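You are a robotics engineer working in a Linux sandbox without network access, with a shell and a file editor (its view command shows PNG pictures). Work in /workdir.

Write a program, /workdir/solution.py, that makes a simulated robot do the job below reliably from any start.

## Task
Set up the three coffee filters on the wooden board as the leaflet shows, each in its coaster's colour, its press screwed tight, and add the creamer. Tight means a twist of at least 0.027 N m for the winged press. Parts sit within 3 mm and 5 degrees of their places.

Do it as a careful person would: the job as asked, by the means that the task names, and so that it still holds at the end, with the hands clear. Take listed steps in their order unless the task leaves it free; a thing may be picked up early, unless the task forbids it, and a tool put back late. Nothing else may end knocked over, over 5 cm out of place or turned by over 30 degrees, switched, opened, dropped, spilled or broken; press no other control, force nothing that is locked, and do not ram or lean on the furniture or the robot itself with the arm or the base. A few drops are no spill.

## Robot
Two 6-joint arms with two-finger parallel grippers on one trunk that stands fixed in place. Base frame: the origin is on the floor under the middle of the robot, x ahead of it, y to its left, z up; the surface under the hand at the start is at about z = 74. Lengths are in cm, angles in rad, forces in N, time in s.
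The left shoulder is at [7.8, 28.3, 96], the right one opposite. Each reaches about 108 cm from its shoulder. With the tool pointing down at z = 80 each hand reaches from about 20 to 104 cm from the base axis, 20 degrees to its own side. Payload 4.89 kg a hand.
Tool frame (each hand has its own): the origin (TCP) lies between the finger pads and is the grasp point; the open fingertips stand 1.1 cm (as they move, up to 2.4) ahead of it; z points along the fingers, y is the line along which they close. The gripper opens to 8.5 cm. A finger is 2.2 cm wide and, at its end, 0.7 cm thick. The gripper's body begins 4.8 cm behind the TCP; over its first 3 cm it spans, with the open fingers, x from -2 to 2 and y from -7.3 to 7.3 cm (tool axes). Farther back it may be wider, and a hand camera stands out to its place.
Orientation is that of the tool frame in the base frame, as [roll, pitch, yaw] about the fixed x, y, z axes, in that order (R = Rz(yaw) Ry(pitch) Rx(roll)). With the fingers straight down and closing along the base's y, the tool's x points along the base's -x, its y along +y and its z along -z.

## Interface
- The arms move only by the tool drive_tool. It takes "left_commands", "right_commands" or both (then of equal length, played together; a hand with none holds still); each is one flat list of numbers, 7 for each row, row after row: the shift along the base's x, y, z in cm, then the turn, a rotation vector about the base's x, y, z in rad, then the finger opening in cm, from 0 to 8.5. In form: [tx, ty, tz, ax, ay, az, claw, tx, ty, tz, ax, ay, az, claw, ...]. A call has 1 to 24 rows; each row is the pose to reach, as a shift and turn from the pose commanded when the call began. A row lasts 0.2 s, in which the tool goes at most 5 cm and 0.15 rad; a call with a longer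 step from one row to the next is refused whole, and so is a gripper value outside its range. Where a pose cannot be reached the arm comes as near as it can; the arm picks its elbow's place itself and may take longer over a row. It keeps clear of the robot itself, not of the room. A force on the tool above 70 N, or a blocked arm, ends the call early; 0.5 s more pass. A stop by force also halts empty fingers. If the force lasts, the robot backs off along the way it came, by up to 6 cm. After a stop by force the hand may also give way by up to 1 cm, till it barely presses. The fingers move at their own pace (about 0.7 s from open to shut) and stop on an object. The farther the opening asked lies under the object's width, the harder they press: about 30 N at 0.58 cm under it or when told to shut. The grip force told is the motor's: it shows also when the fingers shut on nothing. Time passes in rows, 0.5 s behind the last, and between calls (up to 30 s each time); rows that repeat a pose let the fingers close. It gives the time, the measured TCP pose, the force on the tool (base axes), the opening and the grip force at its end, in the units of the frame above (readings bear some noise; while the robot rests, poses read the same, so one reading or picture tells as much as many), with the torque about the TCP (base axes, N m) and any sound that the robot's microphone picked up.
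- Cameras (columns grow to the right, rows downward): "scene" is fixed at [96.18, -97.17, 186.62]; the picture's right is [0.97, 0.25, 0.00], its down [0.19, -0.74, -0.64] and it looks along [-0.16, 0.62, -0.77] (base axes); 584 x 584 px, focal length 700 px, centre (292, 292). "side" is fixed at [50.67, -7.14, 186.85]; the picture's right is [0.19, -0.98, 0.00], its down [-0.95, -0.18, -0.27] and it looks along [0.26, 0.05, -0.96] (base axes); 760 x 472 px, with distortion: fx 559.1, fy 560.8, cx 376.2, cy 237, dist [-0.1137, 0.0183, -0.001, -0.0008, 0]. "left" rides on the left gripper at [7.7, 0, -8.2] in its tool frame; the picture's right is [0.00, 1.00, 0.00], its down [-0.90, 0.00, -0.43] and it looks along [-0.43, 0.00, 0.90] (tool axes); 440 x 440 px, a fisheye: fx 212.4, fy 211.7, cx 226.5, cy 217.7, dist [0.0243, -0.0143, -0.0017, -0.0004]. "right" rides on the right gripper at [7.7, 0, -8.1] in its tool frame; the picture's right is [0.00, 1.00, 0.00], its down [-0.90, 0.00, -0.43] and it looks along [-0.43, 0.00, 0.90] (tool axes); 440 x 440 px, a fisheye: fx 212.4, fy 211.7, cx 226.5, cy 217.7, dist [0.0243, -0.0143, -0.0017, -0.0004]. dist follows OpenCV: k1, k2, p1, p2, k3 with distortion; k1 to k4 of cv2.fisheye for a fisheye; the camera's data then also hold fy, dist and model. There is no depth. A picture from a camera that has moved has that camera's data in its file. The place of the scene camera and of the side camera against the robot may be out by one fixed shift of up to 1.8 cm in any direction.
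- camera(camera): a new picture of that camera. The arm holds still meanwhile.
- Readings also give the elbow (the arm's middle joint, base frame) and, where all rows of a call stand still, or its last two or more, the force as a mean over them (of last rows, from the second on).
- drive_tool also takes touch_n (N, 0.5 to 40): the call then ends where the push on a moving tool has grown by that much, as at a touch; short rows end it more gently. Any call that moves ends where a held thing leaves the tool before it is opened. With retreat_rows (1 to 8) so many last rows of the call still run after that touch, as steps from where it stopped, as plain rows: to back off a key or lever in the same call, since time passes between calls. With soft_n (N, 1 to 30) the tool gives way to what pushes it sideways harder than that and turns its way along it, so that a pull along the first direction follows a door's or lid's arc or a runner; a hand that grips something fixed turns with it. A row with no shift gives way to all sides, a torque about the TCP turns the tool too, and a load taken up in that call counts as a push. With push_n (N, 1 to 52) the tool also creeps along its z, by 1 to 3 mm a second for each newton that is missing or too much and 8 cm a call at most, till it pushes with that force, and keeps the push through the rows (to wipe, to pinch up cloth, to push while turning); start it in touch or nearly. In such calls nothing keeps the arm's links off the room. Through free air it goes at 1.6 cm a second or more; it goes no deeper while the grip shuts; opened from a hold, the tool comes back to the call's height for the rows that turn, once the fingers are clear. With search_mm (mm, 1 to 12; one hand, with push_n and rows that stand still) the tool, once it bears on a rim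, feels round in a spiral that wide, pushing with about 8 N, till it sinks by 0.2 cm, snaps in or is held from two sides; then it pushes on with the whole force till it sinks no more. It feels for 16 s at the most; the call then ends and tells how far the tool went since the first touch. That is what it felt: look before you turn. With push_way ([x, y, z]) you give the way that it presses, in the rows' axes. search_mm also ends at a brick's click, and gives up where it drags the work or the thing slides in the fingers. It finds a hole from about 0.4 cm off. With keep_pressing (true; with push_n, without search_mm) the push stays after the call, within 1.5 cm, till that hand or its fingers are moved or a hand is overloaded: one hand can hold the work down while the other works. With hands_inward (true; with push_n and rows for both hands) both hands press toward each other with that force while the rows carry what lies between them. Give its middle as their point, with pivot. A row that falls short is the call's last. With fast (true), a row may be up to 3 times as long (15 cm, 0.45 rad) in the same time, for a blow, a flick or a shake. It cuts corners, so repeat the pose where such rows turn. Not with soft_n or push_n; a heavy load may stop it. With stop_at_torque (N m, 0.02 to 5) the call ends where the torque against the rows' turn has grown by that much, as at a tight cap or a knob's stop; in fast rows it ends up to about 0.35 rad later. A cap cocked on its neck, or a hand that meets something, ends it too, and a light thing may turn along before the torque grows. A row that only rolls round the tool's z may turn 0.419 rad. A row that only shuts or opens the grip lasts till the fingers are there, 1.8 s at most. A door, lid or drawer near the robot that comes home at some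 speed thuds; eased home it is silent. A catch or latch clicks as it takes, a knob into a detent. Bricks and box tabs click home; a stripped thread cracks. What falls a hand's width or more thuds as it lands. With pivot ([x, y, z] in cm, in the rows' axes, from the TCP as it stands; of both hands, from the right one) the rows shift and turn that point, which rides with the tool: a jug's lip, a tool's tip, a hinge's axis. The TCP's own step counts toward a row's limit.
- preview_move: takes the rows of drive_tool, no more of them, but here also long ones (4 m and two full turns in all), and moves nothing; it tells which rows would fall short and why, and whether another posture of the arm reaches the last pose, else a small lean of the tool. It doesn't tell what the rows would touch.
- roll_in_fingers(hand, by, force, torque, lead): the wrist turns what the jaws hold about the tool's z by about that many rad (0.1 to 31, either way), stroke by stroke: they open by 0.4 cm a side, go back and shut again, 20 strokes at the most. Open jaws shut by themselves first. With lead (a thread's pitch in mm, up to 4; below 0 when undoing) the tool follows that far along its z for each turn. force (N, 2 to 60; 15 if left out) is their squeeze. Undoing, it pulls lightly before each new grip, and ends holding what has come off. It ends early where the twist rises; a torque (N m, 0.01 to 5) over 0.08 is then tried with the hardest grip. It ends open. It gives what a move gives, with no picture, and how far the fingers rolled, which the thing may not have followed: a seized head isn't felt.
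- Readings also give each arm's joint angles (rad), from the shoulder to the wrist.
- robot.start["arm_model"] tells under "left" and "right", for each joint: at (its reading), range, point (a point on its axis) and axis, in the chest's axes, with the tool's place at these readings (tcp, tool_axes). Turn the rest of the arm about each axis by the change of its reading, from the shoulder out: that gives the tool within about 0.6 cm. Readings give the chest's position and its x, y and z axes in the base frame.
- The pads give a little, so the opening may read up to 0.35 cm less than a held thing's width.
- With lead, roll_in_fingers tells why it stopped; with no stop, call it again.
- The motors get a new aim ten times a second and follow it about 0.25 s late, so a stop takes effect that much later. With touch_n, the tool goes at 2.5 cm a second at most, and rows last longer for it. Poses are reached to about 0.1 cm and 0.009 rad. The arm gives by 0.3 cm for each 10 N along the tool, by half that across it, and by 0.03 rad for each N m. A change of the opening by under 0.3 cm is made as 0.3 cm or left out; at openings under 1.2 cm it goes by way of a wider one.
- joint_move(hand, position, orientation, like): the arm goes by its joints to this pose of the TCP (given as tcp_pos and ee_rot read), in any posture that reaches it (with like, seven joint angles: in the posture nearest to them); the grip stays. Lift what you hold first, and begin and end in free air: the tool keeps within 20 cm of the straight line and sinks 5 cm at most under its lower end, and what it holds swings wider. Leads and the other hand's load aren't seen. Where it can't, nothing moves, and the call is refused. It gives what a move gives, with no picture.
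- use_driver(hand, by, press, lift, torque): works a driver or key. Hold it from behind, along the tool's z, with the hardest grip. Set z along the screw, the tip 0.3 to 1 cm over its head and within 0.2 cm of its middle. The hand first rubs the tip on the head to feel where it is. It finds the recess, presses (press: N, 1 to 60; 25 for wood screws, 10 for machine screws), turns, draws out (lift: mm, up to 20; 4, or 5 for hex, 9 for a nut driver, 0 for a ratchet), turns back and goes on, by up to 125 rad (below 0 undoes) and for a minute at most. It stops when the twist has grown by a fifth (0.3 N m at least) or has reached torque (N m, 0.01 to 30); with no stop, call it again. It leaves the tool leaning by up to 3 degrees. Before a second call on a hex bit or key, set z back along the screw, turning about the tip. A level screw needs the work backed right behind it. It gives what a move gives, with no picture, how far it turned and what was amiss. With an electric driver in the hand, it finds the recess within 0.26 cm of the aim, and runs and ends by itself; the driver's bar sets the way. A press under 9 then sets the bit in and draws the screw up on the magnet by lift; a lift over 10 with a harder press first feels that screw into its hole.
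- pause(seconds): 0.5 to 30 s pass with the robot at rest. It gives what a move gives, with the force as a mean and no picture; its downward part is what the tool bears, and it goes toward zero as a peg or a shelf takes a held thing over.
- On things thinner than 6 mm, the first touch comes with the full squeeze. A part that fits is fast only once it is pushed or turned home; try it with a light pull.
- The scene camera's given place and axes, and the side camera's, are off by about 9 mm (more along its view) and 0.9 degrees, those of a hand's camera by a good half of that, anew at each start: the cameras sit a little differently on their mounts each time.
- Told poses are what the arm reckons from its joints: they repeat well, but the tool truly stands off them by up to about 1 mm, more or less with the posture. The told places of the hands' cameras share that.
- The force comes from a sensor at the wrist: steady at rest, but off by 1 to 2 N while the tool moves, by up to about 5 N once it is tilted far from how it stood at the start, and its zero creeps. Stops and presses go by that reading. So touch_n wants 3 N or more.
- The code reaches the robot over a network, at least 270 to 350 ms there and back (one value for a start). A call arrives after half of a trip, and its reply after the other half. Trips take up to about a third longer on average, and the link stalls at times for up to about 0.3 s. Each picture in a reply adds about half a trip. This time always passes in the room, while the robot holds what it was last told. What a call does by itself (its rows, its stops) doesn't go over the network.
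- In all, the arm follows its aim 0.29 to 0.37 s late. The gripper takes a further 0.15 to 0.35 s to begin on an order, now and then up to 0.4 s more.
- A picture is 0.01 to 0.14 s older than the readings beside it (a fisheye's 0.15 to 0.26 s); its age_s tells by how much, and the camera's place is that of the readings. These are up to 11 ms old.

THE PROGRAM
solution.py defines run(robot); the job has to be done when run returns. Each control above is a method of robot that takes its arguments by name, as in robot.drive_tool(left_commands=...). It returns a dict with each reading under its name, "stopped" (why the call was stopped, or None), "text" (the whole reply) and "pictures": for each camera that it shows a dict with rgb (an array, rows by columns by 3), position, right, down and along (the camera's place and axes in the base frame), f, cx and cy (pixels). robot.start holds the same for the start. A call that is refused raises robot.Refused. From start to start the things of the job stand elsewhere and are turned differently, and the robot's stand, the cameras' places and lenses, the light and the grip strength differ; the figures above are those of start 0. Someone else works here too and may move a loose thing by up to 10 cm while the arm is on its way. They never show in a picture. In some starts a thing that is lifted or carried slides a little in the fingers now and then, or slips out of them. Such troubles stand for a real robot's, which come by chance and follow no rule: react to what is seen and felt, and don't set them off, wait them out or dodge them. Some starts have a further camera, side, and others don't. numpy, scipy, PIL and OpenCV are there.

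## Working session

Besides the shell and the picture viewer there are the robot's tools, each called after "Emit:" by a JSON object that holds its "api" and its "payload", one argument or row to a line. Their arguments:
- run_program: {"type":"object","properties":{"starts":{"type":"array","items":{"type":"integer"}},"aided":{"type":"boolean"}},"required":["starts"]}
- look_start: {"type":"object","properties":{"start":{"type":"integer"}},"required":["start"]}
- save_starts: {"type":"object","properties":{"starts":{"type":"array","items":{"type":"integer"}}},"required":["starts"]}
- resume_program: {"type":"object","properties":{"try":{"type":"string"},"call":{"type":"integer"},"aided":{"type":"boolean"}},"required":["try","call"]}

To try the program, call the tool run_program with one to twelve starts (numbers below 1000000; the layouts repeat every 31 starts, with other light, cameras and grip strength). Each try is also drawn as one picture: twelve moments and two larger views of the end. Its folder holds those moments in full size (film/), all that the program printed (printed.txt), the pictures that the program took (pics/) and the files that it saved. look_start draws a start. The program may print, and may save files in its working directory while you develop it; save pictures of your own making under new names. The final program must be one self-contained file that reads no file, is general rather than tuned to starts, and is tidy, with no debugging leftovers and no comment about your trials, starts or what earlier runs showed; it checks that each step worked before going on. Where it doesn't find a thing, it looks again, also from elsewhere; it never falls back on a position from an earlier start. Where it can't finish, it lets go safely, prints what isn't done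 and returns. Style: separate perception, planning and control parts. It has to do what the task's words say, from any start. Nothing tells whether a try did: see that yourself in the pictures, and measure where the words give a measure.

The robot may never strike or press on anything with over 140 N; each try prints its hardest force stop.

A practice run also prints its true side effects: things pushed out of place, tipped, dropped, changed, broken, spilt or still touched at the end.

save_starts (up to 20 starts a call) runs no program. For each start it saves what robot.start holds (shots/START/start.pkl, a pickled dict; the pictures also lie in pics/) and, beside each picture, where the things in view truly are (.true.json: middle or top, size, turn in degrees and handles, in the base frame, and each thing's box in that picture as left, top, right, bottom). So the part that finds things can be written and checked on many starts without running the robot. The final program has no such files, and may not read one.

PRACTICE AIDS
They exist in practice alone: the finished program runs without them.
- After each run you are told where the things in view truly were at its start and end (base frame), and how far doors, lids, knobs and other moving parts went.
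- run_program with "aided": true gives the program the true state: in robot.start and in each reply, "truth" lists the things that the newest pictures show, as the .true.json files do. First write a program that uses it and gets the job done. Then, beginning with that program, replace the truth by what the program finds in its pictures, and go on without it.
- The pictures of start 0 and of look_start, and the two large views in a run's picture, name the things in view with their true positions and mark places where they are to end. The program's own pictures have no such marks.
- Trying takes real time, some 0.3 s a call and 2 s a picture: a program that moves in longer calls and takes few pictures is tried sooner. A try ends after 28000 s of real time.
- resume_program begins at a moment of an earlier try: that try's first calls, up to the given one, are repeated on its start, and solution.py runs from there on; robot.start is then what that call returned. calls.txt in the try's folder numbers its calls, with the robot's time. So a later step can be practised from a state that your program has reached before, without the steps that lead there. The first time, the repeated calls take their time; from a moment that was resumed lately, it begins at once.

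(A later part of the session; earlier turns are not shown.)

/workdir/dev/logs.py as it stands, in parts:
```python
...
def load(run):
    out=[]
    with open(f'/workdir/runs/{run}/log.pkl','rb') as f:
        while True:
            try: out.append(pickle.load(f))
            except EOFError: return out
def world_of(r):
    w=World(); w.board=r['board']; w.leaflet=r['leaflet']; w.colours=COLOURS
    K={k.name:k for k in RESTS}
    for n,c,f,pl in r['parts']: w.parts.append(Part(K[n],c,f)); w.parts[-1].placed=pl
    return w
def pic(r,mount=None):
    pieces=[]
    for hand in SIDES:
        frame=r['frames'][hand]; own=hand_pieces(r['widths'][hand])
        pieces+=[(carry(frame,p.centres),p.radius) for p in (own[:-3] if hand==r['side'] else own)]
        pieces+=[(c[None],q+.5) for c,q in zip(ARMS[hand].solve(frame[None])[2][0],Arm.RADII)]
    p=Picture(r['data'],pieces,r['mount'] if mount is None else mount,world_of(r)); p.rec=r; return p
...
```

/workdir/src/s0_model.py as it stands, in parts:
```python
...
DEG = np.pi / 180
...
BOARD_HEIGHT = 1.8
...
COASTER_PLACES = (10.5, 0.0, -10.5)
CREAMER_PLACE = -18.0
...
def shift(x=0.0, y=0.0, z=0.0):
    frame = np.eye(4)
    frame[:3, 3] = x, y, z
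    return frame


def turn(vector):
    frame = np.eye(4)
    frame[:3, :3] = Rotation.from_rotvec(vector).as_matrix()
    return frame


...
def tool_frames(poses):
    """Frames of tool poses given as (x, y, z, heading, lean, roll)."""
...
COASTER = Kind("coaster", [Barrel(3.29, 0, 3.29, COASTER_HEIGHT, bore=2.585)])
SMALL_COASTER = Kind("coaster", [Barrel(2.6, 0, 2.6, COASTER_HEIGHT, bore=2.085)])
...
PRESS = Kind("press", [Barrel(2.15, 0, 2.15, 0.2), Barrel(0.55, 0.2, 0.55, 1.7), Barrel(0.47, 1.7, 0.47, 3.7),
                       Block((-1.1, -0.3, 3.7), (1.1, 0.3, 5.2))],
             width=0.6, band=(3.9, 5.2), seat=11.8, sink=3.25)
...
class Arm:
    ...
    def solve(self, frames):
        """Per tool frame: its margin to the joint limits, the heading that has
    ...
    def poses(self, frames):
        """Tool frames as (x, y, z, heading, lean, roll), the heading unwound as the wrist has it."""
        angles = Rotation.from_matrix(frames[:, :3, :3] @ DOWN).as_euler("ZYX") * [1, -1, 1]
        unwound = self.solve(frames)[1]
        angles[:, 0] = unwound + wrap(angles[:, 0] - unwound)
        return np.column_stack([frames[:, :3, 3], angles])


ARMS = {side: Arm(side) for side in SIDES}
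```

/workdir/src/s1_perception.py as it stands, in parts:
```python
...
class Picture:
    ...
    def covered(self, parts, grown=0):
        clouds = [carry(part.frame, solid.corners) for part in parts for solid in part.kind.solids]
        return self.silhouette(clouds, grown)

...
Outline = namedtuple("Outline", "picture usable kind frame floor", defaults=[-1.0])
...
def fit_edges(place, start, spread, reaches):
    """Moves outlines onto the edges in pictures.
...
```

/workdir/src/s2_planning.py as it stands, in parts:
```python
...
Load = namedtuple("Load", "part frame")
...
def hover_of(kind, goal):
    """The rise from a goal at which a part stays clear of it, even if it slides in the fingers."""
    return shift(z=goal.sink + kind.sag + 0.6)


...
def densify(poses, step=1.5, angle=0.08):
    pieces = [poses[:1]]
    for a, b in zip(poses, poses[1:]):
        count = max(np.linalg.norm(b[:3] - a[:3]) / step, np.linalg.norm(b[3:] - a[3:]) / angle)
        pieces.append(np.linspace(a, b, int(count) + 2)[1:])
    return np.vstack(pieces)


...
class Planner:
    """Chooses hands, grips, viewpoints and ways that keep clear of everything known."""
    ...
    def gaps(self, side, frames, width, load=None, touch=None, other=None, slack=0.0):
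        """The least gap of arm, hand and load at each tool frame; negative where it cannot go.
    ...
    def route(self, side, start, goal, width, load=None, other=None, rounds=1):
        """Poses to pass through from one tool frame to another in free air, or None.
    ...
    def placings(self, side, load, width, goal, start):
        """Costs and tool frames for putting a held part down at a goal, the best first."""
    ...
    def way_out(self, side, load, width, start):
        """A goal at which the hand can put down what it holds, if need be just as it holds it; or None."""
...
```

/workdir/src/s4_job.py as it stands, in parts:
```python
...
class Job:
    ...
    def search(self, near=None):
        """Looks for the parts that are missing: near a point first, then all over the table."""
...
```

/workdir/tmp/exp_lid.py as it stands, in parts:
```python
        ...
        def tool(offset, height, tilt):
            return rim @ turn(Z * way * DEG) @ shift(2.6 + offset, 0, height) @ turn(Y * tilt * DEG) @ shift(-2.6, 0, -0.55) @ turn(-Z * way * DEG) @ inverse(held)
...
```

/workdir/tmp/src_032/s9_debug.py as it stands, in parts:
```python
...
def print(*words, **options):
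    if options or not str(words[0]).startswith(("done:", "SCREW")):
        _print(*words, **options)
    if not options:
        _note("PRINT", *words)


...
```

```bash
cd /workdir && for s in 113 121; do n=$(grep -n "no clear way" runs/033_start$s/trace.txt | head -1 | cut -d: -f1); sed -n "$((n-12)),$((n+22))p" runs/033_start$s/trace.txt | cut -c1-210; echo; done
```

```text
[ 228   518.1] LOOK 65 right grasp<pick<make_room<fetch
[ 229   520.5] R 1  [ 55.77 -39.02  83.62] [ 63.  42. -15.] w 2.96 2.96 0.0 F [ 1.3  2.5 -0.2] Tz -0.08   open_to<grasp<pick<make_room
[ 230   522.3] R 4  [ 56.36 -38.58  81.75] [ 63.  41. -15.] w 2.96 2.96 0.0 F [0.8 1.4 0. ] Tz -0.01   follow<shift_to<grasp<pick
[ 231   525.7] R 12 {'touch_n': 4.0} [ 57.68 -37.27  77.14] [ 63.  42. -15.] w 2.96 2.96 0.1 F [ 0.7  1.3 -0.3] Tz -0.03   feel_to<grasp<pick<make_room
[ 232   525.7] LOOK 66 right grasp<pick<make_room<fetch
[ 233   527.9] R 3 {'touch_n': 4.0} [ 57.92 -37.07  77.16] [ 64.  41. -15.] w 2.96 2.96 0.1 F [ 0.8  1.6 -0.4] Tz -0.03   feel_to<grasp<pick<make_room
[ 234   529.6] R 1  [ 57.92 -37.07  77.18] [ 64.  41. -15.] w 0.16 1.13 26.0 F [1.2 1.5 0.1] Tz -0.03   open_to<close_on<grasp<pick
[ 235   531.9] R 6  [ 57.9  -37.07  80.12] [ 64.  41. -15.] w 0.16 1.13 25.9 F [ 1.5  1.  -1. ] Tz 0.02   follow<shift_to<pick<make_room
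[ 236   538.4] R 21  [ 45.76 -29.42  81.81] [ 62. -32. -15.] w 0.16 1.13 26.5 F [-0.4  0.9 -0.2] Tz 0.04   follow<go<aim<bring
[ 237   542.8] R 17  [53.4   1.71 79.13] [ 60. -60. -14.] w 0.16 1.13 25.9 F [-1.3  1.4 -0.9] Tz 0.2   follow<go<aim<bring
[ 238   542.8] LOOK 67 right aim<bring<put_aside<make_room
[ 238   542.8]    LOAD moved [-0.57  0.1   0.38] [0.  0.2 0. ]
[ 238   542.8] PRINT trouble with the press of the red filter: there is no clear way
[ 239   548.4] R 10 {'touch_n': 4.0} [53.46  1.68 83.59] [ 60. -60. -14.] w 0.16 1.13 25.9 F [-1.   1.4 -2. ] Tz 0.16   feel_to<put_away<attempt<free_hand
[ 240   548.4] LOOK 68 right put_away<attempt<free_hand<recover
[ 240   548.4]    LOAD moved [0.01 0.02 0.05] [0.  0.2 0. ]
[ 240   548.4] PRINT trouble with putting a part down: there is no clear way
[ 241   553.9] R 10 {'touch_n': 4.0} [53.42  1.68 88.04] [ 60. -60. -14.] w 0.16 1.13 26.1 F [-0.6  1.1 -1.9] Tz 0.1   feel_to<put_away<attempt<free_hand
[ 242   553.9] LOOK 69 right put_away<attempt<free_hand<recover
[ 242   553.9]    LOAD moved [-0.01 -0.04  0.  ] [ 0.  -0.1  0. ]
[ 242   553.9] PRINT trouble with putting a part down: there is no clear way
[ 243   562.1] R 23 {'touch_n': 4.0} [53.42  1.69 77.91] [ 60. -60. -14.] w 0.16 1.13 25.7 F [-0.8  1.1 -0.5] Tz 0.15   feel_to<put_straight_down<attempt<free_hand
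[ 244   563.8] R 9 {'touch_n': 4.0} [53.43  1.69 77.04] [ 60. -60. -14.] w 0.16 1.13 25.9 F [-0.5  1.3 -0.2] Tz 0.1 stopped in row 4 (right hand):  feel_to<put_straight_down<attempt<free_hand
[ 245   565.5] R 1  [53.43  1.7  77.06] [ 60. -60. -14.] w 2.53 2.55 0.0 F [-0.3  1.2 -0.6] Tz 0.09   open_to<release<put_straight_down<attempt
[ 246   567.9] R 7  [54.08  4.62 82.19] [ 60. -60. -14.] w 2.53 2.55 0.1 F [-1.2  1.3 -0.5] Tz 0.18   follow<shift_to<release<put_straight_down
[ 247   572.1] R 14  [59.13 11.68 93.85] [ 60. -30.  -0.] w 2.53 2.55 0.1 F [-1.   0.7 -0.3] Tz 0.06   follow<go<look_at<circle_round
[ 248   573.9] R 1  [59.14 11.65 93.85] [ 60. -30.  -0.] w 8.5 8.53 0.1 F [-0.7  0.4 -0.4] Tz 0.03   open_to<look_at<circle_round<search
[ 249   573.9] LOOK 70 right look_at<circle_round<search<inspect
[ 250   577.8] R 11  [53.43 -6.16 95.53] [90. 20. -0.] w 8.5 8.53 0.1 F [ 1.2  1.5 -0.1] Tz 0.05   follow<go<look_at<circle_round
[ 251   577.8] LOOK 71 right look_at<circle_round<search<inspect
[ 252   581.0] R 6  [53.1   1.95 91.73] [90. -0. -0.] w 8.5 8.53 0.1 F [-0.3  0.5 -0.7] Tz 0.01   follow<go<look_at<circle_round
[ 253   581.0] LOOK 72 right look_at<circle_round<search<inspect
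[ 254   583.9] R 6  [53.13 -3.37 91.53] [90. 20.  0.] w 8.5 8.53 0.0 F [-0.3  1.1  0.1] Tz -0.04   follow<go<look_at<circle_round
[ 255   583.9] LOOK 73 right look_at<circle_round<search<inspect
[ 256   588.7] R 16  [49.78  0.09 91.42] [-0. 20. -0.] w 8.5 8.53 0.0 F [ 0.7  1.1 -0.3] Tz -0.05   follow<go<look_at<circle_round

[ 257   587.9] L 1  [56.86 -2.03 76.91] [-55.  37.  -0.] w 0.0 0.6 35.6 F [0.9 0.8 1. ] Tz -0.13   open_to<close_on<grasp<pick
[ 258   590.1] L 6  [56.9  -2.07 79.89] [-55.  37.  -0.] w 0.0 0.6 35.0 F [ 1.   0.5 -0.3] Tz -0.14   follow<shift_to<pick<make_room
[ 259   596.9] L 21  [56.54  3.1  89.97] [-100.   -4.   -0.] w 0.0 0.6 36.0 F [ 0.3 -0.6 -0.3] Tz -0.02   follow<go<aim<bring
[ 260   602.7] L 24  [ 57.16 -11.55  81.79] [-164.  -64.    0.] w 0.0 0.6 36.0 F [1.3 0.6 0.8] Tz -0.07   follow<go<aim<bring
[ 261   602.7] LOOK 71 left aim<bring<put_aside<make_room
[ 261   602.7]    LOAD moved [0. 0. 0.] [ 0.  0. -0.]
[ 262   607.3] L 13  [ 57.12 -11.62  81.8 ] [-165.  -64.    0.] w 0.0 0.6 35.5 F [1.7 0.3 1.5] Tz -0.03   follow<go<bring<put_aside
[ 263   609.0] L 3 {'touch_n': 3.0} [ 57.14 -11.61  80.46] [-165.  -64.    0.] w 0.0 0.6 35.3 F [1.7 0.6 1.3] Tz -0.06   feel_to<<genexpr><bring<put_aside
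[ 264   611.4] L 10 {'touch_n': 3.0} [ 57.13 -11.64  79.52] [-165.  -64.    0.] w 0.0 0.6 35.1 F [1.4 0.4 1.7] Tz -0.07 stopped in row 8 (left hand):   feel_to<<genexpr><bring<put_aside
[ 265   613.0] L 1  [ 57.13 -11.64  79.52] [-165.  -64.    0.] w 2.0 1.99 0.1 F [1.5 0.4 1.6] Tz -0.03   open_to<release<put_aside<make_room
[ 266   615.5] L 7  [ 54.03 -12.41  84.65] [-165.  -64.    0.] w 2.0 1.99 0.0 F [1.9 0.4 0.7] Tz -0.05   follow<shift_to<release<put_aside
[ 267   617.3] L 1  [ 54.04 -12.4   84.63] [-165.  -64.    0.] w 2.6 2.59 0.0 F [1.7 0.3 0.7] Tz -0.03   open_to<grasp<pick<fetch
[ 267   617.3] PRINT trouble with the press of the red filter: there is no clear way
[ 268   623.3] L 14  [45.12 -7.23 90.02] [-210.  -30.    0.] w 2.6 2.59 0.1 F [1.4 0.4 0.4] Tz -0.12   follow<go<look_at<circle_round
[ 269   625.2] L 1  [45.13 -7.24 90.02] [-210.  -30.    0.] w 8.5 8.52 0.1 F [1.3 0.4 0.3] Tz -0.11   open_to<look_at<circle_round<recover
[ 270   625.2] LOOK 72 left look_at<circle_round<recover<attempt
[ 271   630.0] L 12  [ 52.3    5.42 102.86] [-146.  -21.    0.] w 8.5 8.52 0.1 F [ 0.5 -0.3 -0.3] Tz -0.01   follow<go<grasp<pick
[ 272   633.7] L 14  [55.74 -2.77 96.59] [-65. -11.  -0.] w 8.5 8.52 0.1 F [ 0.4 -0.2 -0.2] Tz 0.0   follow<go<grasp<pick
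[ 273   638.1] L 17  [ 59.05 -11.15  87.42] [15. -0.  0.] w 8.5 8.52 0.1 F [ 0.4 -0.3 -0.1] Tz -0.01   follow<go<grasp<pick
[ 274   638.1] LOOK 73 left grasp<pick<fetch<set_up
[ 275   640.8] L 1  [ 59.05 -11.15  87.43] [15. -0.  0.] w 2.6 2.64 0.1 F [ 0.6 -0.3 -0.1] Tz -0.02   open_to<grasp<pick<fetch
[ 276   642.8] L 5  [ 59.1  -11.11  85.31] [ 9. -0. -0.] w 2.6 2.64 0.1 F [ 0.7 -0.1  0.2] Tz -0.01   follow<shift_to<grasp<pick
[ 277   646.2] L 12 {'touch_n': 4.0} [ 59.11 -11.14  80.35] [ 8. -0. -0.] w 2.6 2.64 0.0 F [ 0.5 -0.1  0.3] Tz -0.02   feel_to<grasp<pick<fetch
[ 278   646.2] LOOK 74 left grasp<pick<fetch<set_up
[ 279   648.4] L 1  [ 59.11 -11.14  80.36] [ 8. -0. -0.] w 0.0 0.6 35.9 F [ 0.6 -0.1  0.3] Tz -0.01   open_to<close_on<grasp<pick
[ 280   650.8] L 6  [ 59.09 -11.15  83.38] [ 8. -0. -0.] w 0.0 0.6 35.6 F [ 0.6 -0.2 -0.9] Tz -0.03   follow<shift_to<pick<fetch
[ 281   655.7] L 17  [62.98 -7.72 98.8 ] [-10.  -0.  -0.] w 0.0 0.6 35.8 F [ 0.5 -0.2 -0.6] Tz -0.04   follow<go<aim<bring
[ 282   658.5] L 9  [78.8   2.12 98.83] [-35.   0.   0.] w 0.0 0.6 35.4 F [ 0.3 -0.3 -0.6] Tz -0.02   follow<go<aim<bring
[ 283   658.5] LOOK 75 left aim<bring<set_up<attempt
[ 283   658.5]    LOAD moved [-0.03 -0.09  0.01] [ 0.  -0.1 -0. ]
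[ 283   658.5]    STACK 1 red cup {} [ 0.14 -0.11 -0.02] support 0.6
[ 284   663.1] L 12  [73.3   5.24 97.29] [-50.  -0.  -0.] w 0.0 0.6 35.7 F [ 0.6 -0.3 -0.2] Tz -0.02   follow<go<bring<set_up
[ 285   664.7] L 3 {'touch_n': 3.0} [73.2   5.34 96.01] [-50.  -0.  -0.] w 0.0 0.6 34.9 F [ 0.4 -0.4 -0.1] Tz -0.02   feel_to<<genexpr><bring<set_up
[ 286   670.2] L 23 {'touch_n': 3.0} [73.26  5.26 91.41] [-50.  -0.  -0.] w 0.0 0.6 35.5 F [ 0.2 -0.4  0.7] Tz -0.01 stopped in row 23 (left hand):  feel_to<<genexpr><bring<set_up
[ 287   671.8] L 1  [73.26  5.26 91.41] [-50.  -0.  -0.] w 2.0 1.99 0.1 F [ 0.4 -0.2  0. ] Tz -0.02   open_to<release<set_up<attempt
```

```bash
cd /workdir/dev && cat t_searches.py; OMP_NUM_THREADS=1 python3 t_searches.py 2>&1 | tail -40 | cut -c1-220; cat > t_board.py <<'E'
from logs import *
def fit_board(pictures, world):
    coasters = [(COASTER, y) for y in COASTER_PLACES] + [(SMALL_COASTER, CREAMER_PLACE)]
    views=[(p,p.clear&~p.covered(world.parts,2)) for p in pictures]
    def frame(v): return world.board@shift(*v[:2])@turn(Z*v[2])
    def place(v): return [Outline(p,u,k,p.back@frame(v)@shift(0,y,BOARD_HEIGHT)) for p,u in views for k,y in coasters]
    fit=fit_edges(place,np.zeros(3),(0.4,0.4,0.03),(0.4,0.3,0.2,0.15,0.1,0.08,0.05))
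    return frame(fit.values),fit
for run in sys.argv[1:]:
    L=load(run); out=[]
    groups=[]; 
    for i,r in enumerate(L):
        if 'views_of' in r['where']:
            if groups and groups[-1][-1]==i-1 and len(groups[-1])<3: groups[-1].append(i)
            else: groups.append([i])
    last=[i for g in groups[-4:] for i in g]
    for g in groups[-7:]+[last]:
        w=world_of(L[g[0]]); f,fit=fit_board([pic(L[i]) for i in g],w)
        d=[(f@shift(y=y)-w.board@shift(y=y))[:2,3] for y in (10.5,-18)]
        out.append(f'{d[0]}{d[1]} {fit.support:.2f}/{fit.count}')
    print(run,*out[:3],'| all',out[-1],flush=True)
E
OMP_NUM_THREADS=1 python3 t_board.py $(cd ../runs; ls -d 033_*)
```

```text
from logs import *
import glob,time
KIND={"glass": GLASS, "plate": PLATE, "cup": CUP, "lid": LID, "creamer": CREAMER, "press": PRESS}
def judge(p,truths):
    best=None
    for t in truths:
        w=t['name'].split()
        if KIND.get(w[-1]) is p.kind and p.colour in (w[0],'grey'):
            d=np.linalg.norm(np.array(t['centre'])-p.middle)
            if best is None or d<best[0]: best=(d,t)
    return best
for f in sorted(sum((glob.glob('/workdir/runs/%s/log.pkl'%a) for a in sys.argv[1:]),[])):
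    run=f.split('/')[-2]; L=load(run)
    if not L[0]['truth']: continue
    # first survey
    first=next(i for i,r in enumerate(L) if r['parts']); R=L[first]; w=world_of(R); w.parts=[]
    P=[]
    for r in L[:first]:
        if 'find_board' in r['where']: continue
        r=dict(r,board=R['board'],leaflet=R['leaflet']); m=next(x['mount'] for x in L[first:] if x['side']==r['side']); P.append(pic(r,m))
    F=find_parts(P,w,ALL_PARTS); T=sum((p.rec['truth'] for p in P),[])
    errs=[judge(p,T)[0] for p in F]; print(run,'survey',len(F),'worst %.2f'%max(errs),flush=True)
    groups=[]
    for r in L[first:]:
        if 'search' in r['where']:
            if groups and groups[-1][-1]['index']==r['index']-1 and len(groups[-1][-1]['parts'])==len(r['parts']): groups[-1].append(r)
            else: groups.append([r])
    for g in groups:
        R=g[-3:]; w=world_of(R[-1]); w.colours=R[-1].get('colours') or COLOURS; t=time.time()
        F=find_parts([pic(r) for r in R],w,w.missing(),fallen=True); T=sum((r['truth'] for r in R),[])
        out=[]
        for p in F:
            b=judge(p,T); ok=b and b[0]<0.7 and abs(b[1]['tilt']-tilt_of(p.frame)/DEG)<12
            out.append(('ok ' if ok else 'BAD ')+f"{p} {p.middle.round(1)} {tilt_of(p.frame)/DEG:.0f}"+('' if ok or not b else f" true {b[1]['centre']} {b[1]['tilt']}"))
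        if not F or any(o.startswith('BAD') for o in out): print('   ',[r['index'] for r in R],len(g),out or ('NONE',[(k.name,c) for k,c in w.missing()]),round(time.time()-t),flush=True)
033_start110 [ 0.15 -0.22][-0.04 -0.22] 0.71/201 [ 0.07 -0.08][-0.01 -0.08] 0.64/219 [-0.01 -0.03][ 0.17 -0.03] 0.72/187 | all [ 0.01 -0.  ][-0.01 -0.  ] 0.66/925
033_start111 [ 0.39 -0.17][ 0.33 -0.17] 0.76/81 [ 0.36 -0.12][ 0.28 -0.12] 0.52/101 [0.04 0.05][0.35 0.05] 0.58/160 | all [0.12 0.02][-0.01  0.02] 0.56/870
033_start112 [ 0.22 -0.08][ 0.08 -0.08] 0.60/116 [ 0.11 -0.13][ 0.26 -0.13] 0.59/118 [ 0.24 -0.01][ 0.04 -0.01] 0.63/163 | all [ 0.08 -0.01][-0.01 -0.01] 0.62/794
033_start113 [ 0.38 -0.18][ 0.1  -0.18] 0.71/100 [-0.   -0.15][ 0.36 -0.15] 0.61/119 [0.05 0.05][0.14 0.05] 0.69/177 | all [0.06 0.01][0.03 0.01] 0.62/817
033_start114 [ 0.28 -0.22][ 0.02 -0.22] 0.65/126 [ 0.38 -0.17][ 0.1  -0.17] 0.59/121 [0.23 0.03][0.03 0.03] 0.58/170 | all [0.08 0.02][-0.03  0.02] 0.63/820
033_start115 [-0.03 -0.08][ 0.18 -0.08] 0.58/189 [-0.   -0.01][ 0.19 -0.01] 0.59/189 [ 0.06 -0.01][-0.04 -0.  ] 0.63/324 | all [0.1 0. ][-0.01  0.  ] 0.65/1027
033_start116 [ 0.34 -0.22][ 0.26 -0.22] 0.77/73 [ 0.03 -0.11][ 0.43 -0.11] 0.56/126 [0.18 0.02][0.37 0.02] 0.62/165 | all [ 0.12 -0.02][ 0.05 -0.02] 0.64/748
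033_start117 [-0.29  0.03][0.1  0.04] 0.61/211 [ 0.19 -0.04][-0.36 -0.04] 0.81/522 [ 0.01 -0.05][-0.38 -0.04] 0.83/550 | all [ 0.11 -0.06][-0.36 -0.06] 0.65/912
033_start118 [ 0.23 -0.15][-0.06 -0.15] 0.68/168 [ 0.11 -0.07][ 0.24 -0.07] 0.58/166 [0.03 0.02][0.12 0.02] 0.59/204 | all [ 0.12 -0.04][ 0.03 -0.04] 0.64/871
033_start119 [ 0.41 -0.23][ 0.29 -0.23] 0.76/72 [ 0.13 -0.17][ 0.34 -0.17] 0.61/113 [ 0.36 -0.1 ][ 0.33 -0.1 ] 0.59/127 | all [ 0.17 -0.01][ 0.12 -0.01] 0.62/629
033_start120 [ 0.29 -0.28][ 0.07 -0.28] 0.70/116 [ 0.04 -0.21][ 0.11 -0.21] 0.56/172 [-0.09 -0.09][ 0.24 -0.09] 0.61/184 | all [ 0.06 -0.01][-0.05 -0.01] 0.60/872
033_start121 [ 0.42 -0.27][ 0.2  -0.27] 0.75/68 [ 0.22 -0.15][ 0.38 -0.15] 0.61/106 [ 0.2  -0.01][ 0.25 -0.01] 0.57/138 | all [ 0.2  -0.04][ 0.02 -0.04] 0.62/764
```

```bash
cd /workdir && grep -B1 -A3 "feel_for_hole<work_in<bring" runs/0*/trace.txt | grep -v "LOOK\|follow<\|TRUTH" | sed 's/runs.//; s/.trace.txt//; s/{.*}//' | cut -c1-170 | head -120; grep -c "feel_for_hole<work_in<set_up" runs/033*/trace.txt
```

```text
026_start0-[  90   198.7] L 15  [ 72.85 -22.8   81.45] [-75.  16.   0.] w 3.76 4.52 29.0 F [-0.8  0.2  1.1] Tz -0.01 stopped in row 8 (left hand):   feel_to<<genexpr><bri
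026_start0:[  91   203.1] L 1  [ 72.82 -22.69  80.91] [-75.  16.   1.] w 3.76 4.52 29.5 F [-0.1  0.6  0.9] Tz 0.0 stopped in row 1 (left hand):   feel_for_hole<work_in<br
026_start0-[  92   204.7] L 1  [ 72.82 -22.69  80.91] [-75.  16.   1.] w 5.92 5.91 0.0 F [-0.8  0.1  0.5] Tz -0.01   open_to<release<set_up<attempt
--
026_start1-[  91   204.2] L 15  [ 72.76 -22.78  81.5 ] [-45.  16.   0.] w 3.76 4.52 39.3 F [-0.6  0.   0.6] Tz 0.0 stopped in row 8 (left hand):   feel_to<<genexpr><bring
026_start1:[  92   210.4] L 1  [ 72.61 -22.7   81.01] [-45.  16.   0.] w 3.76 4.52 38.6 F [-0.4 -0.1  0. ] Tz 0.01 stopped in row 1 (left hand):   feel_for_hole<work_in<b
026_start1-[  93   212.0] L 1  [ 72.61 -22.7   81.01] [-45.  16.   0.] w 5.92 5.92 0.0 F [-0.6  0.1  0. ] Tz 0.0   open_to<release<set_up<attempt
--
026_start18-[  89   201.2] L 15  [ 72.89 -12.67  81.89] [-75.  21.  -0.] w 3.76 4.48 37.0 F [ 1.6 -0.3  0.4] Tz -0.06 stopped in row 6 (left hand):   feel_to<<genexpr><br
026_start18:[  90   208.6] L 1  [ 72.78 -12.43  80.81] [-75.  20.  -0.] w 3.76 4.48 37.0 F [ 1.4 -0.2  0.3] Tz -0.05 stopped in row 1 (left hand):   feel_for_hole<work_in
026_start18-[  91   210.2] L 1  [ 72.79 -12.44  80.81] [-75.  20.  -0.] w 5.88 5.93 0.1 F [ 1.8 -0.5 -0.3] Tz -0.06   open_to<release<set_up<attempt
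--
026_start27-[  89   196.6] L 15  [ 72.86 -22.79  81.5 ] [-60.  16.   0.] w 3.76 4.52 24.9 F [-0.8  0.4 -0.1] Tz 0.02 stopped in row 8 (left hand):   feel_to<<genexpr><bri
026_start27:[  90   201.2] L 1  [ 72.81 -22.73  80.83] [-59.  16.  -0.] w 3.76 4.52 24.7 F [-0.1  0.   0.6] Tz 0.0 stopped in row 1 (left hand):   feel_for_hole<work_in<b
026_start27-[  91   202.7] L 1  [ 72.81 -22.73  80.83] [-59.  16.  -0.] w 5.92 5.97 0.1 F [-0.6 -0.2  0.6] Tz 0.01   open_to<release<set_up<attempt
--
026_start29-[  74   159.3] L 15  [72.9   5.06 84.07] [-15.  14.  -0.] w 4.84 5.57 28.7 F [-0.7 -0.1  0. ] Tz 0.03 stopped in row 5 (left hand):   feel_to<<genexpr><bring<
026_start29:[  75   167.4] L 1  [73.24  5.04 82.9 ] [-15.  14.  -0.] w 4.84 5.57 28.3 F [0.2 0.4 0.7] Tz 0.03 stopped in row 1 (left hand):   feel_for_hole<work_in<bring<
026_start29-[  76   168.8] L 1  [73.24  5.04 82.9 ] [-15.  14.  -0.] w 6.97 6.96 0.1 F [ 0.   0.5 -0.1] Tz 0.02   open_to<release<set_up<attempt
--
027_start36-[  90   202.1] L 15  [ 72.91 -27.86  81.52] [-45.  16.   0.] w 3.76 4.56 21.4 F [0.8 0.1 0.9] Tz 0.0 stopped in row 7 (left hand):   feel_to<<genexpr><bring<s
027_start36:[  91   213.1] L 1  [ 72.4  -27.61  81.13] [-46.  16.  -0.] w 3.76 4.56 21.6 F [ 0.7 -0.5  1.6] Tz -0.01 stopped in row 1 (left hand):   feel_for_hole<work_in
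027_start36-[  92   214.7] L 1  [ 72.4  -27.61  81.12] [-46.  16.  -0.] w 5.96 6.0 0.1 F [ 0.8 -0.7  0.2] Tz -0.01   open_to<release<set_up<attempt
--
027_start37-[ 111   245.7] L 15  [ 73.07 -12.91  81.7 ] [90.  1. -0.] w 3.76 4.48 17.9 F [ 0.5 -0.4  0.1] Tz 0.0 stopped in row 5 (left hand):   feel_to<<genexpr><bring<s
027_start37:[ 112   250.5] L 1  [ 72.98 -12.99  80.64] [90.  1.  1.] w 3.76 4.48 18.0 F [-0.2 -0.4  0.2] Tz 0.0 stopped in row 1 (left hand):   feel_for_hole<work_in<brin
027_start37-[ 113   252.1] L 1  [ 72.98 -12.99  80.64] [90.  1.  1.] w 5.88 5.91 0.2 F [ 0.3 -0.3  0.1] Tz 0.01   open_to<release<set_up<attempt
--
028_start41-[  89   202.1] L 15  [ 72.58 -22.22  82.28] [-60.  44.   0.] w 3.76 4.4 17.0 F [-2.1 -0.4  2.6] Tz 0.21 stopped in row 5 (left hand):   feel_to<<genexpr><brin
028_start41:[  90   219.7] L 1  [ 72.45 -22.02  82.2 ] [-61.  44.  -0.] w 3.76 4.35 16.1 F [-1.5 -0.5  5.3] Tz 0.16   feel_for_hole<work_in<bring<set_up
028_start41:[  91   236.8] L 1  [ 72.35 -21.86  82.17] [-60.  44.   1.] w 3.76 4.35 15.9 F [-0.1  0.5  4.9] Tz 0.23   feel_for_hole<work_in<bring<set_up
028_start41:[  92   246.6] L 1  [ 72.42 -21.99  82.25] [-64.  44.   1.] w 3.76 4.35 15.5 F [-2.  -0.2  3.2] Tz 0.16 stopped in row 1 (left hand):   feel_for_hole<work_in<
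--
028_start41-[  98   260.5] L 15  [ 72.3  -22.05  82.28] [-61.  42.   0.] w 3.76 4.35 16.2 F [-1.9 -0.3  3. ] Tz 0.14 stopped in row 5 (left hand):   feel_to<<genexpr><bri
028_start41:[  99   271.5] L 1  [ 72.12 -21.78  81.12] [-61.  43.   1.] w 3.76 4.35 16.1 F [-1.4  0.   2.9] Tz 0.18 stopped in row 1 (left hand):   feel_for_hole<work_in<
028_start41-[ 100   273.0] L 1  [ 72.12 -21.79  81.12] [-61.  43.   1.] w 5.75 5.8 0.0 F [-1.9 -0.6  2.5] Tz 0.2   open_to<release<set_up<attempt
--
028_start53-[ 279   625.3] R 15  [ 73.01 -23.1   81.3 ] [45.  1. -0.] w 3.76 4.59 20.1 F [-0.3  0.4  0. ] Tz 0.02 stopped in row 7 (right hand):  feel_to<<genexpr><bring<
028_start53:[ 280   631.0] R 1  [ 72.99 -23.03  80.65] [44.  1.  0.] w 3.76 4.56 19.9 F [-0.7  0.8  0.2] Tz 0.02 stopped in row 1 (right hand):  feel_for_hole<work_in<bri
028_start53-[ 281   632.5] R 1  [ 73.02 -23.04  80.66] [44.  1. -0.] w 5.96 5.99 0.0 F [ 0.   0.5 -0.4] Tz 0.02   open_to<release<set_up<attempt
--
028_start54-[  88   201.4] L 15  [ 77.92 -22.91  81.46] [-45.  16.   0.] w 3.76 4.56 19.9 F [-0.3  0.3  0.5] Tz -0.01 stopped in row 7 (left hand):   feel_to<<genexpr><br
028_start54:[  89   207.6] L 1  [ 77.81 -22.87  80.82] [-45.  16.   0.] w 3.76 4.52 19.1 F [0.6 0.  0.7] Tz -0.02 stopped in row 1 (left hand):   feel_for_hole<work_in<br
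028_start54-[  90   209.1] L 1  [ 77.81 -22.87  80.81] [-45.  16.   0.] w 5.92 5.97 0.1 F [0.1 0.2 0.4] Tz -0.02   open_to<release<set_up<attempt
--
028_start55-[  89   210.1] L 15  [ 72.62 -22.58  81.8 ] [-45.  43.   0.] w 3.76 4.47 21.6 F [1.1 2.5 0.2] Tz -0.19 stopped in row 6 (left hand):   feel_to<<genexpr><bring
028_start55:[  90   217.2] L 1  [ 72.59 -22.57  80.75] [-46.  42.   1.] w 3.76 4.47 20.7 F [0.7 2.1 0.5] Tz -0.17 stopped in row 1 (left hand):   feel_for_hole<work_in<br
028_start55-[  91   218.8] L 1  [ 72.59 -22.57  80.75] [-46.  42.   1.] w 5.87 5.92 0.0 F [0.1 2.6 0.4] Tz -0.17   open_to<release<set_up<attempt
--
028_start56-[  89   212.0] L 15  [ 72.91 -27.86  81.57] [-45.  17.  -0.] w 3.76 4.55 28.8 F [0.6 0.9 0.4] Tz -0.04 stopped in row 8 (left hand):   feel_to<<genexpr><bring
028_start56:[  90   217.8] L 1  [ 72.98 -27.8   80.95] [-45.  16.  -0.] w 3.76 4.55 28.2 F [0.5 0.1 1.6] Tz -0.01 stopped in row 1 (left hand):   feel_for_hole<work_in<br
028_start56-[  91   219.3] L 1  [ 72.98 -27.8   80.95] [-45.  16.  -0.] w 5.95 5.97 0.1 F [0.3 0.4 0.6] Tz 0.0   open_to<release<set_up<attempt
--
031_start44-[  51   470.6] L 15  [ 72.95 -17.86  81.53] [-46.  16.   0.] w 3.76 4.48 23.4 F [ 0.9 -0.1  0.2] Tz -0.03 stopped in row 7 (left hand):   feel_to<<genexpr><br
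031_start44:[  52   489.0] L 1  [ 72.82 -17.84  80.85] [-44.  16.   0.] w 3.76 4.48 23.4 F [2.9 1.8 5.1] Tz -0.05   feel_for_hole<work_in<bring<set_up
031_start44-[  53   491.1] L 1  [ 72.82 -17.83  80.84] [-44.  16.   0.] w 5.88 5.92 0.0 F [1.  0.4 1.1] Tz -0.06   open_to<release<set_up<attempt
--
033_start110-[ 110   245.3] L 15  [ 72.95 -13.02  81.23] [-90.   2.   0.] w 3.76 4.61 23.8 F [-0.2  0.3  1. ] Tz 0.02 stopped in row 8 (left hand):   feel_to<<genexpr><br
033_start110:[ 111   249.5] L 1  [ 73.   -13.    80.62] [-89.   2.  -0.] w 3.76 4.61 23.7 F [-0.1  0.5  0.7] Tz 0.01 stopped in row 1 (left hand):   feel_for_hole<work_in
033_start110-[ 112   251.3] L 1  [ 73.   -13.    80.62] [-89.   2.  -0.] w 6.01 6.0 0.0 F [-0.5  0.  -0.1] Tz 0.0   open_to<release<set_up<attempt
--
033_start111-[  89   202.8] L 15  [ 72.94 -12.76  81.46] [-75.  17.   0.] w 3.76 4.53 20.7 F [-0.3  1.7  0.3] Tz 0.02 stopped in row 8 (left hand):   feel_to<<genexpr><br
033_start111:[  90   208.6] L 1  [ 72.81 -12.62  80.86] [-75.  17.   1.] w 3.76 4.53 19.9 F [0.5 0.3 0.4] Tz 0.0 stopped in row 1 (left hand):   feel_for_hole<work_in<bri
033_start111-[  91   210.2] L 1  [ 72.81 -12.62  80.86] [-75.  17.   1.] w 5.93 5.96 0.1 F [0.  0.3 0.2] Tz -0.01   open_to<release<set_up<attempt
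--
033_start117-[ 115   265.2] L 15  [ 72.74 -22.63  81.66] [-45.  43.  -0.] w 3.76 4.48 18.9 F [ 0.4  1.2 -1.1] Tz -0.12 stopped in row 6 (left hand):   feel_to<<genexpr><b
033_start117:[ 116   282.4] L 1  [ 72.15 -22.45  80.99] [-44.  43.  -1.] w 3.76 4.48 18.4 F [ 0.2  1.8 -0.1] Tz -0.12 stopped in row 1 (left hand):   feel_for_hole<work_i
033_start117-[ 117   283.9] L 1  [ 72.14 -22.47  80.99] [-44.  43.  -1.] w 5.88 5.92 0.1 F [ 0.3  1.5 -0.1] Tz -0.13   open_to<release<set_up<attempt
--
033_start118-[ 110   238.9] L 15  [ 72.86 -27.91  81.54] [-45.  17.  -0.] w 3.76 4.56 30.3 F [-0.3 -0.5  1.7] Tz 0.03 stopped in row 8 (left hand):   feel_to<<genexpr><br
033_start118:[ 111   245.5] L 1  [ 72.74 -27.76  80.99] [-45.  16.  -0.] w 3.76 4.56 30.0 F [ 0.1 -0.7  1.4] Tz 0.03 stopped in row 1 (left hand):   feel_for_hole<work_in
033_start118-[ 112   247.0] L 1  [ 72.74 -27.76  80.99] [-45.  16.  -0.] w 5.96 5.96 0.2 F [ 0.  -0.8  0.6] Tz 0.03   open_to<release<set_up<attempt
runs/033_start110/trace.txt:1
runs/033_start111/trace.txt:0
runs/033_start112/trace.txt:0
runs/033_start113/trace.txt:0
runs/033_start114/trace.txt:1
runs/033_start115/trace.txt:0
runs/033_start116/trace.txt:0
runs/033_start117/trace.txt:1
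runs/033_start118/trace.txt:4
runs/033_start119/trace.txt:0
runs/033_start120/trace.txt:0
runs/033_start121/trace.txt:0
```

```bash
cd /workdir && cat > dev/t_seat.py <<'E'
"""stop heights and sideways offsets when glasses and the creamer are set into their coasters"""
import glob,re,numpy as np
rows=[]
for f in sorted(glob.glob('/workdir/runs/0[23]*_start*/trace.txt')):
    L=open(f).read().splitlines()
    for i,l in enumerate(L):
        if 'STACK 1' in l and 'coaster' in l:
            seq=[]
            for m in L[i+1:i+30]:
                if 'PRINT' in m: end=m.split('PRINT')[1]; break
                if 'coaster' in m and 'STACK' in m: end='RETRY'; break
                if 'STACK' in m: seq.append(re.search(r'\[([^\[]*)\] support',m)[1])
            else: end='?'
            rows.append((f.split('/')[-2],'creamer' if l.split('STACK 1 ')[1].startswith('coaster') else 'glass',end.strip(),seq))
from collections import Counter
print(Counter((r[1],r[2][:12]) for r in rows))
for k in('glass','creamer'):
    e=np.array([[float(v) for v in r[3][0].split()] for r in rows if r[1]==k and r[3] and r[2].startswith('done')])
    print(k,len(e),np.percentile(np.hypot(e[:,0],e[:,1]),[50,90,99,100]),np.percentile(e[:,2],[0,1,50,99,100]))
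print([r for r in rows if not r[2].startswith('done')])
E
python3 dev/t_seat.py
```

```text
Counter({('glass', 'done: the gl'): 176, ('creamer', 'done: the cr'): 59, ('creamer', 'RETRY'): 22, ('creamer', 'INJECT cream'): 1})
glass 176 [0.09137465 0.16776473 0.22858408 0.25238859] [-0.12   -0.12   -0.05    0.0825  0.13  ]
creamer 59 [0.13892444 0.21671169 0.37764865 0.44011362] [-0.03   -0.0242  0.09    0.1984  0.21  ]
[('023_start13', 'creamer', 'RETRY', []), ('023_start13', 'creamer', 'RETRY', []), ('023_start13', 'creamer', 'RETRY', []), ('023_start16', 'creamer', 'RETRY', []), ('023_start16', 'creamer', 'RETRY', []), ('023_start16', 'creamer', 'RETRY', []), ('023_start16', 'creamer', 'RETRY', []), ('023_start16', 'creamer', 'RETRY', []), ('023_start16', 'creamer', 'RETRY', []), ('023_start7', 'creamer', 'RETRY', []), ('023_start7', 'creamer', 'RETRY', []), ('023_start7', 'creamer', 'RETRY', []), ('023_start7', 'creamer', 'RETRY', []), ('023_start7', 'creamer', 'RETRY', []), ('023_start7', 'creamer', 'RETRY', []), ('024_start24', 'creamer', 'RETRY', []), ('024_start24', 'creamer', 'RETRY', []), ('024_start24', 'creamer', 'RETRY', []), ('024_start25', 'creamer', 'RETRY', []), ('024_start25', 'creamer', 'RETRY', []), ('024_start25', 'creamer', 'RETRY', []), ('028_start41', 'creamer', 'RETRY', []), ('028_start53', 'creamer', 'INJECT creamer at [ 74.3 -24.6  86.2] lean 0', [])]
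```

```bash
cd /workdir && cat > dev/t_seat.py <<'E'
"""errors when the creamer is set into its coaster, along and across the tool's heading"""
import glob,re,numpy as np
np.set_printoptions(precision=2,suppress=True,linewidth=200)
V=lambda s:np.array([float(v) for v in s.split()])
rows=[]
for f in sorted(glob.glob('/workdir/runs/0[23]*_start*/trace.txt')):
    L=open(f).read().splitlines()
    for i,l in enumerate(L):
        if 'STACK 1 coaster' in l:
            co=V(re.search(r'\[([^\[]*)\] support',l)[1])
            tl=[m for m in L[i-3:i] if 'TRUTH load' in m]
            mv=[m for m in L[i-3:i] if 'LOAD moved' in m]
            dr=[m for m in L[i+1:i+7] if 'touch_n' in m]
            if len(dr)<2: continue
            m=re.search(r'\} \[(.*?)\] \[(.*?)\]',dr[1]); pos,ang=V(m[1]),V(m[2]); h=np.radians(ang[0]); R=np.array([[np.cos(h),np.sin(h)],[-np.sin(h),np.cos(h)]])
            e=R@V(re.search(r'true-believed \[(.*?)\]',tl[0])[1])[:2] if tl else np.full(2,np.nan)
            row=int(re.search(r'row (\d+)',dr[1])[1]) if 'row' in dr[1] else 99
            rows.append([row,ang[0],ang[1],*e,*(R@co[:2]),*V(re.findall(r'\[([^\[\]]*)\]',mv[0])[-1])])
            break
rows=np.array(rows); print(len(rows),np.bincount(rows[:,0].astype(int)))
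for name,s in(('caught',rows[:,0]<10),('in',rows[:,0]>=10)):
    print(name,s.sum(),np.nanmean(rows[s],0),np.nanstd(rows[s],0))
print(rows[np.argsort(rows[:,0])])
E
python3 dev/t_seat.py
```

```text
58 [ 0  0  0  0  0  5  4  5  9  1 11 23]
caught 24 [  6.88 -41.88  21.33   0.12  -0.02   0.01   0.02   0.     1.64   0.  ] [ 1.24 38.98 12.86  0.11  0.07  0.04  0.03  0.    1.78  0.  ]
in 34 [ 10.68 -39.76  12.71   0.01  -0.01   0.01   0.     0.     0.65   0.  ] [ 0.47 50.04 10.77  0.08  0.07  0.05  0.04  0.    0.65  0.  ]
[[  5.   -45.    37.     0.06   0.03   0.07  -0.     0.     1.5   -0.  ]
 [  5.   -60.    37.     0.16   0.01   0.04   0.01   0.     1.5   -0.  ]
 [  5.   -45.    43.     0.08   0.11   0.04   0.01   0.     0.9   -0.  ]
 [  5.    90.     1.     0.    -0.04   0.06   0.03   0.     0.8   -0.  ]
 [  5.   -60.    44.     0.43  -0.08   0.    -0.01  -0.     8.5    0.  ]
 [  6.   -75.    21.     0.16  -0.06   0.01  -0.    -0.     6.     0.  ]
 [  6.   -45.    43.     0.24  -0.14  -0.03   0.07   0.     1.    -0.  ]
 [  6.   -29.    27.     0.28  -0.04   0.07  -0.03   0.     1.8   -0.  ]
 [  6.   -45.    43.      nan    nan   0.01  -0.01   0.     0.4   -0.  ]
 [  7.    45.     1.     0.19  -0.01  -0.04   0.02   0.     1.    -0.  ]
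 [  7.   -45.    16.     0.02  -0.05  -0.01   0.08   0.     0.9   -0.  ]
 [  7.   -46.    16.     0.09  -0.06   0.03   0.02   0.     0.7   -0.  ]
 [  7.   -45.    16.     0.02   0.16   0.07  -0.06   0.     1.2    0.  ]
 [  7.   -45.    16.     0.1   -0.04   0.02   0.02   0.     0.7   -0.  ]
 [  8.   -60.    16.     0.09  -0.1   -0.08   0.07   0.     1.    -0.  ]
 [  8.   -75.    16.     0.19   0.04  -0.08   0.05  -0.     1.     0.  ]
 [  8.   -75.    17.      nan    nan  -0.06   0.03   0.     1.    -0.  ]
 [  8.   -45.    17.     0.05   0.04   0.04   0.04   0.     1.    -0.  ]
 [  8.   -60.    16.     0.01  -0.13  -0.04   0.07   0.     1.    -0.  ]
 [  8.   -45.    16.     0.09  -0.01   0.01   0.03   0.     1.2   -0.  ]
 [  8.   -75.    16.     0.07  -0.03   0.03   0.02   0.     1.1   -0.  ]
 [  8.   -45.    17.      nan    nan   0.04   0.01   0.     1.3   -0.  ]
 [  8.   -90.     2.      nan    nan  -0.03   0.02   0.     1.3   -0.  ]
 [  9.    15.    18.     0.    -0.02   0.01   0.02   0.     2.5   -0.  ]
 [ 10.    60.    -1.    -0.11   0.07  -0.03  -0.03   0.    -1.1    0.  ]
 [ 10.   -45.    16.    -0.1    0.17   0.09   0.01  -0.     0.7    0.  ]
 [ 10.   -30.    26.     0.08  -0.14  -0.05   0.1   -0.     1.2    0.  ]
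 [ 10.   -60.    37.     0.04   0.01   0.05  -0.01   0.     1.7   -0.  ]
 [ 10.   -45.    16.    -0.17   0.1    0.08  -0.01  -0.     0.8    0.  ]
 [ 10.   -61.    16.    -0.04   0.07   0.12   0.     0.     1.8   -0.  ]
 [ 10.   -45.    27.     0.05  -0.06   0.02  -0.01   0.     1.6   -0.  ]
 [ 10.   -45.    25.    -0.    -0.01   0.01  -0.04  -0.     0.7    0.  ]
 [ 10.   -30.    25.      nan    nan   0.05   0.02   0.    -0.1   -0.  ]
 [ 10.   -45.    16.     0.08  -0.04  -0.01   0.03   0.     0.8   -0.  ]
 [ 10.   -45.     1.     0.01  -0.06   0.04   0.02   0.     0.9   -0.  ]
 [ 11.   -75.     0.     0.07  -0.1    0.05  -0.04  -0.     0.9    0.  ]
 [ 11.    75.     1.     0.14  -0.05  -0.01   0.05   0.     1.2   -0.  ]
 [ 11.   -60.    15.     0.04  -0.06  -0.06   0.06   0.     0.4   -0.  ]
 [ 11.    75.     0.     0.11  -0.01   0.05  -0.07  -0.     0.5    0.  ]
 [ 11.   -75.    16.    -0.02  -0.06   0.02  -0.03   0.     0.9   -0.  ]
 [ 11.    90.    -1.     0.08   0.07  -0.08  -0.02   0.    -0.8   -0.  ]
 [ 11.   -60.    -0.    -0.01   0.02   0.07  -0.04   0.    -0.1    0.  ]
 [ 11.   -75.    16.     0.01  -0.02  -0.03   0.01   0.     0.7   -0.  ]
 [ 11.   -45.    16.     0.01  -0.06   0.01   0.01   0.     0.5   -0.  ]
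 [ 11.   -75.    16.     0.11   0.04   0.07  -0.02   0.     1.    -0.  ]
 [ 11.   -60.    37.     0.09  -0.05  -0.01   0.03   0.     1.3   -0.  ]
 [ 11.   -90.    -0.    -0.13  -0.02  -0.04   0.     0.     0.    -0.  ]
 [ 11.   -45.     1.    -0.1   -0.06   0.04  -0.     0.     1.1   -0.  ]
 [ 11.   -75.    16.     0.05  -0.03   0.03   0.1    0.     1.3   -0.  ]
 [ 11.   -75.    -0.    -0.03   0.02   0.01  -0.02   0.     0.2    0.  ]
 [ 11.   -91.     0.     0.01   0.    -0.06  -0.01   0.     0.2   -0.  ]
 [ 11.   -60.    16.      nan    nan   0.03  -0.01   0.     0.7   -0.  ]
 [ 11.   -60.    15.      nan    nan   0.01  -0.01   0.     0.4   -0.  ]
 [ 11.   -75.    16.      nan    nan  -0.01   0.03   0.     0.8   -0.  ]
 [ 11.    75.    -0.      nan    nan   0.02   0.04   0.    -0.6    0.  ]
 [ 11.   -75.    16.      nan    nan  -0.    -0.01   0.     1.    -0.  ]
 [ 11.   -45.    16.      nan    nan   0.02   0.04   0.     0.7   -0.  ]
 [ 11.   -60.    16.      nan    nan   0.01  -0.02   0.     0.8   -0.  ]]
```

```bash
cd /workdir/dev && cat > t_way.py <<'E'
from logs import *
r=load('033_start113')[69]; w=world_of(r); pl=Planner(w); side='right'; tool=r['frames'][side]
part=min((p for p in w.parts if p.kind is PRESS),key=lambda p:np.linalg.norm(p.middle-tool[:3,3]))
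ld=Load(part,r['load'][1]); width=r['widths'][side]
goal=pl.way_out(side,ld,width,tool); print(goal.spot[:3,3],len(goal.rests))
for c,f in pl.placings(side,ld,width,goal,tool)[:8]:
    h=hover_of(PRESS,goal)@f; p=ARMS[side].poses(h[None])[0]
    way=np.array([ARMS[side].poses(tool[None])[0],p]); F=tool_frames(densify(way))
    print(round(c,1),p[:3],p[3:]/DEG,'gap',pl.gaps(side,h[None],width,ld,other=r['frames']['left']),'margin',ARMS[side].solve(h[None])[0],pl.route(side,tool,h,width,ld,r['frames']['left'],3) is not None)
    print('    ',pl.gaps(side,F,width,ld,slack=.07).round(1), ARMS[side].solve(F)[0].min())
E
OMP_NUM_THREADS=1 python3 t_way.py
```

```text
[52.97  0.05 74.  ] 24
2.4 [51.23  0.63 79.81] [150.75 -59.85 -14.37] gap [0.6] margin [0.4] False
     [-0.9 -1.6 -1.8 -3.6 -5.4 -6.6 -5.8 -4.3 -2.5 -2.1 -2.  -1.4 -0.5  0.6  1.7  2.5  2.2  1.8  1.4  1.   0.6] 0.20485321822044122
2.4 [51.44  1.06 79.81] [135.75 -59.85 -14.37] gap [0.6] margin [0.24] False
     [-0.9 -1.6 -1.8 -3.5 -5.4 -6.5 -5.8 -4.3 -2.2 -2.1 -2.1 -1.6 -0.8  0.3  1.4  1.6  1.1  0.6] 0.20617756840937318
2.9 [52.39 -1.68 79.81] [-119.25  -59.85  -14.37] gap [0.6] margin [0.32] True
     [-0.9  0.3  1.7  3.2  4.2  4.8  4.8  4.   3.2  2.5  2.1  1.8  1.7  1.9  1.2  0.5  0.  -0.3 -0.4 -0.3  0.1  0.8  0.6  0.3  0.1  0.2  0.7  1.6  2.8  2.9  2.6  2.   1.6  1.5  1.6  1.6  1.4  1.2  1.
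  0.8  0.6] 0.20871454175425203
3.3 [51.96 -1.47 79.81] [-134.25  -59.85  -14.37] gap [0.6] margin [0.21] True
     [-0.9  0.3  1.7  3.2  4.2  4.8  4.9  4.1  3.3  2.7  2.2  1.9  1.9  2.   1.4  0.8  0.3 -0.  -0.1  0.   0.4  1.1  0.9  0.7  0.5  0.7  1.3  2.1  3.3  3.3  3.   2.5  2.2  2.2  2.3  2.1  1.9  1.7  1.6
  1.4  1.2  1.   0.8  0.6] 0.20721577546059816
3.7 [51.14  0.16 79.81] [165.75 -59.85 -14.37] gap [0.6] margin [0.39] False
     [-0.9 -1.6 -1.9 -3.6 -5.4 -6.5 -5.8 -4.2 -2.8 -2.1 -1.9 -1.3 -0.3  0.9  1.9  2.7  3.   2.7  2.4  2.   1.7  1.3  1.   0.6] 0.20455786907816975
3.8 [52.86 -1.77 79.81] [-104.25  -59.85  -14.37] gap [0.6] margin [0.21] True
     [-0.9  0.3  1.8  3.3  4.3  4.9  4.6  3.7  2.9  2.3  1.8  1.5  1.5  1.6  0.7  0.  -0.4 -0.7 -0.8 -0.5  0.1  0.4 -0.1 -0.3 -0.3 -0.1  0.7  1.8  2.4  2.2  1.6  1.1  0.8  0.7  1.   0.8  0.6] 0.20799607404821624
7.6 [53.78 -1.58 79.81] [-74.25 -59.85 -14.37] gap [0.6] margin [0.34] True
     [-0.9  0.4  1.8  3.4  4.2  4.8  4.4  3.5  2.6  1.9  1.3  1.   0.9  1.1  0.1 -0.7 -1.2 -1.6 -1.7 -1.6 -1.  -0.5 -1.  -1.4 -1.5 -1.6 -0.9  0.2  1.1  0.9  0.6] 0.2596197371268719
9.4 [51.18 -0.31 79.81] [180.75 -59.85 -14.37] gap [0.6] margin [0.15] False
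     [-0.9 -1.6 -1.8 -3.4 -5.1 -6.4 -5.9 -4.7 -3.4 -2.1 -2.  -1.5 -0.6  0.5  1.6  2.4  3.   3.1  3.3  3.   2.7  2.4  2.1  1.8  1.5  1.2  0.9  0.6] 0.15323962345969866
```

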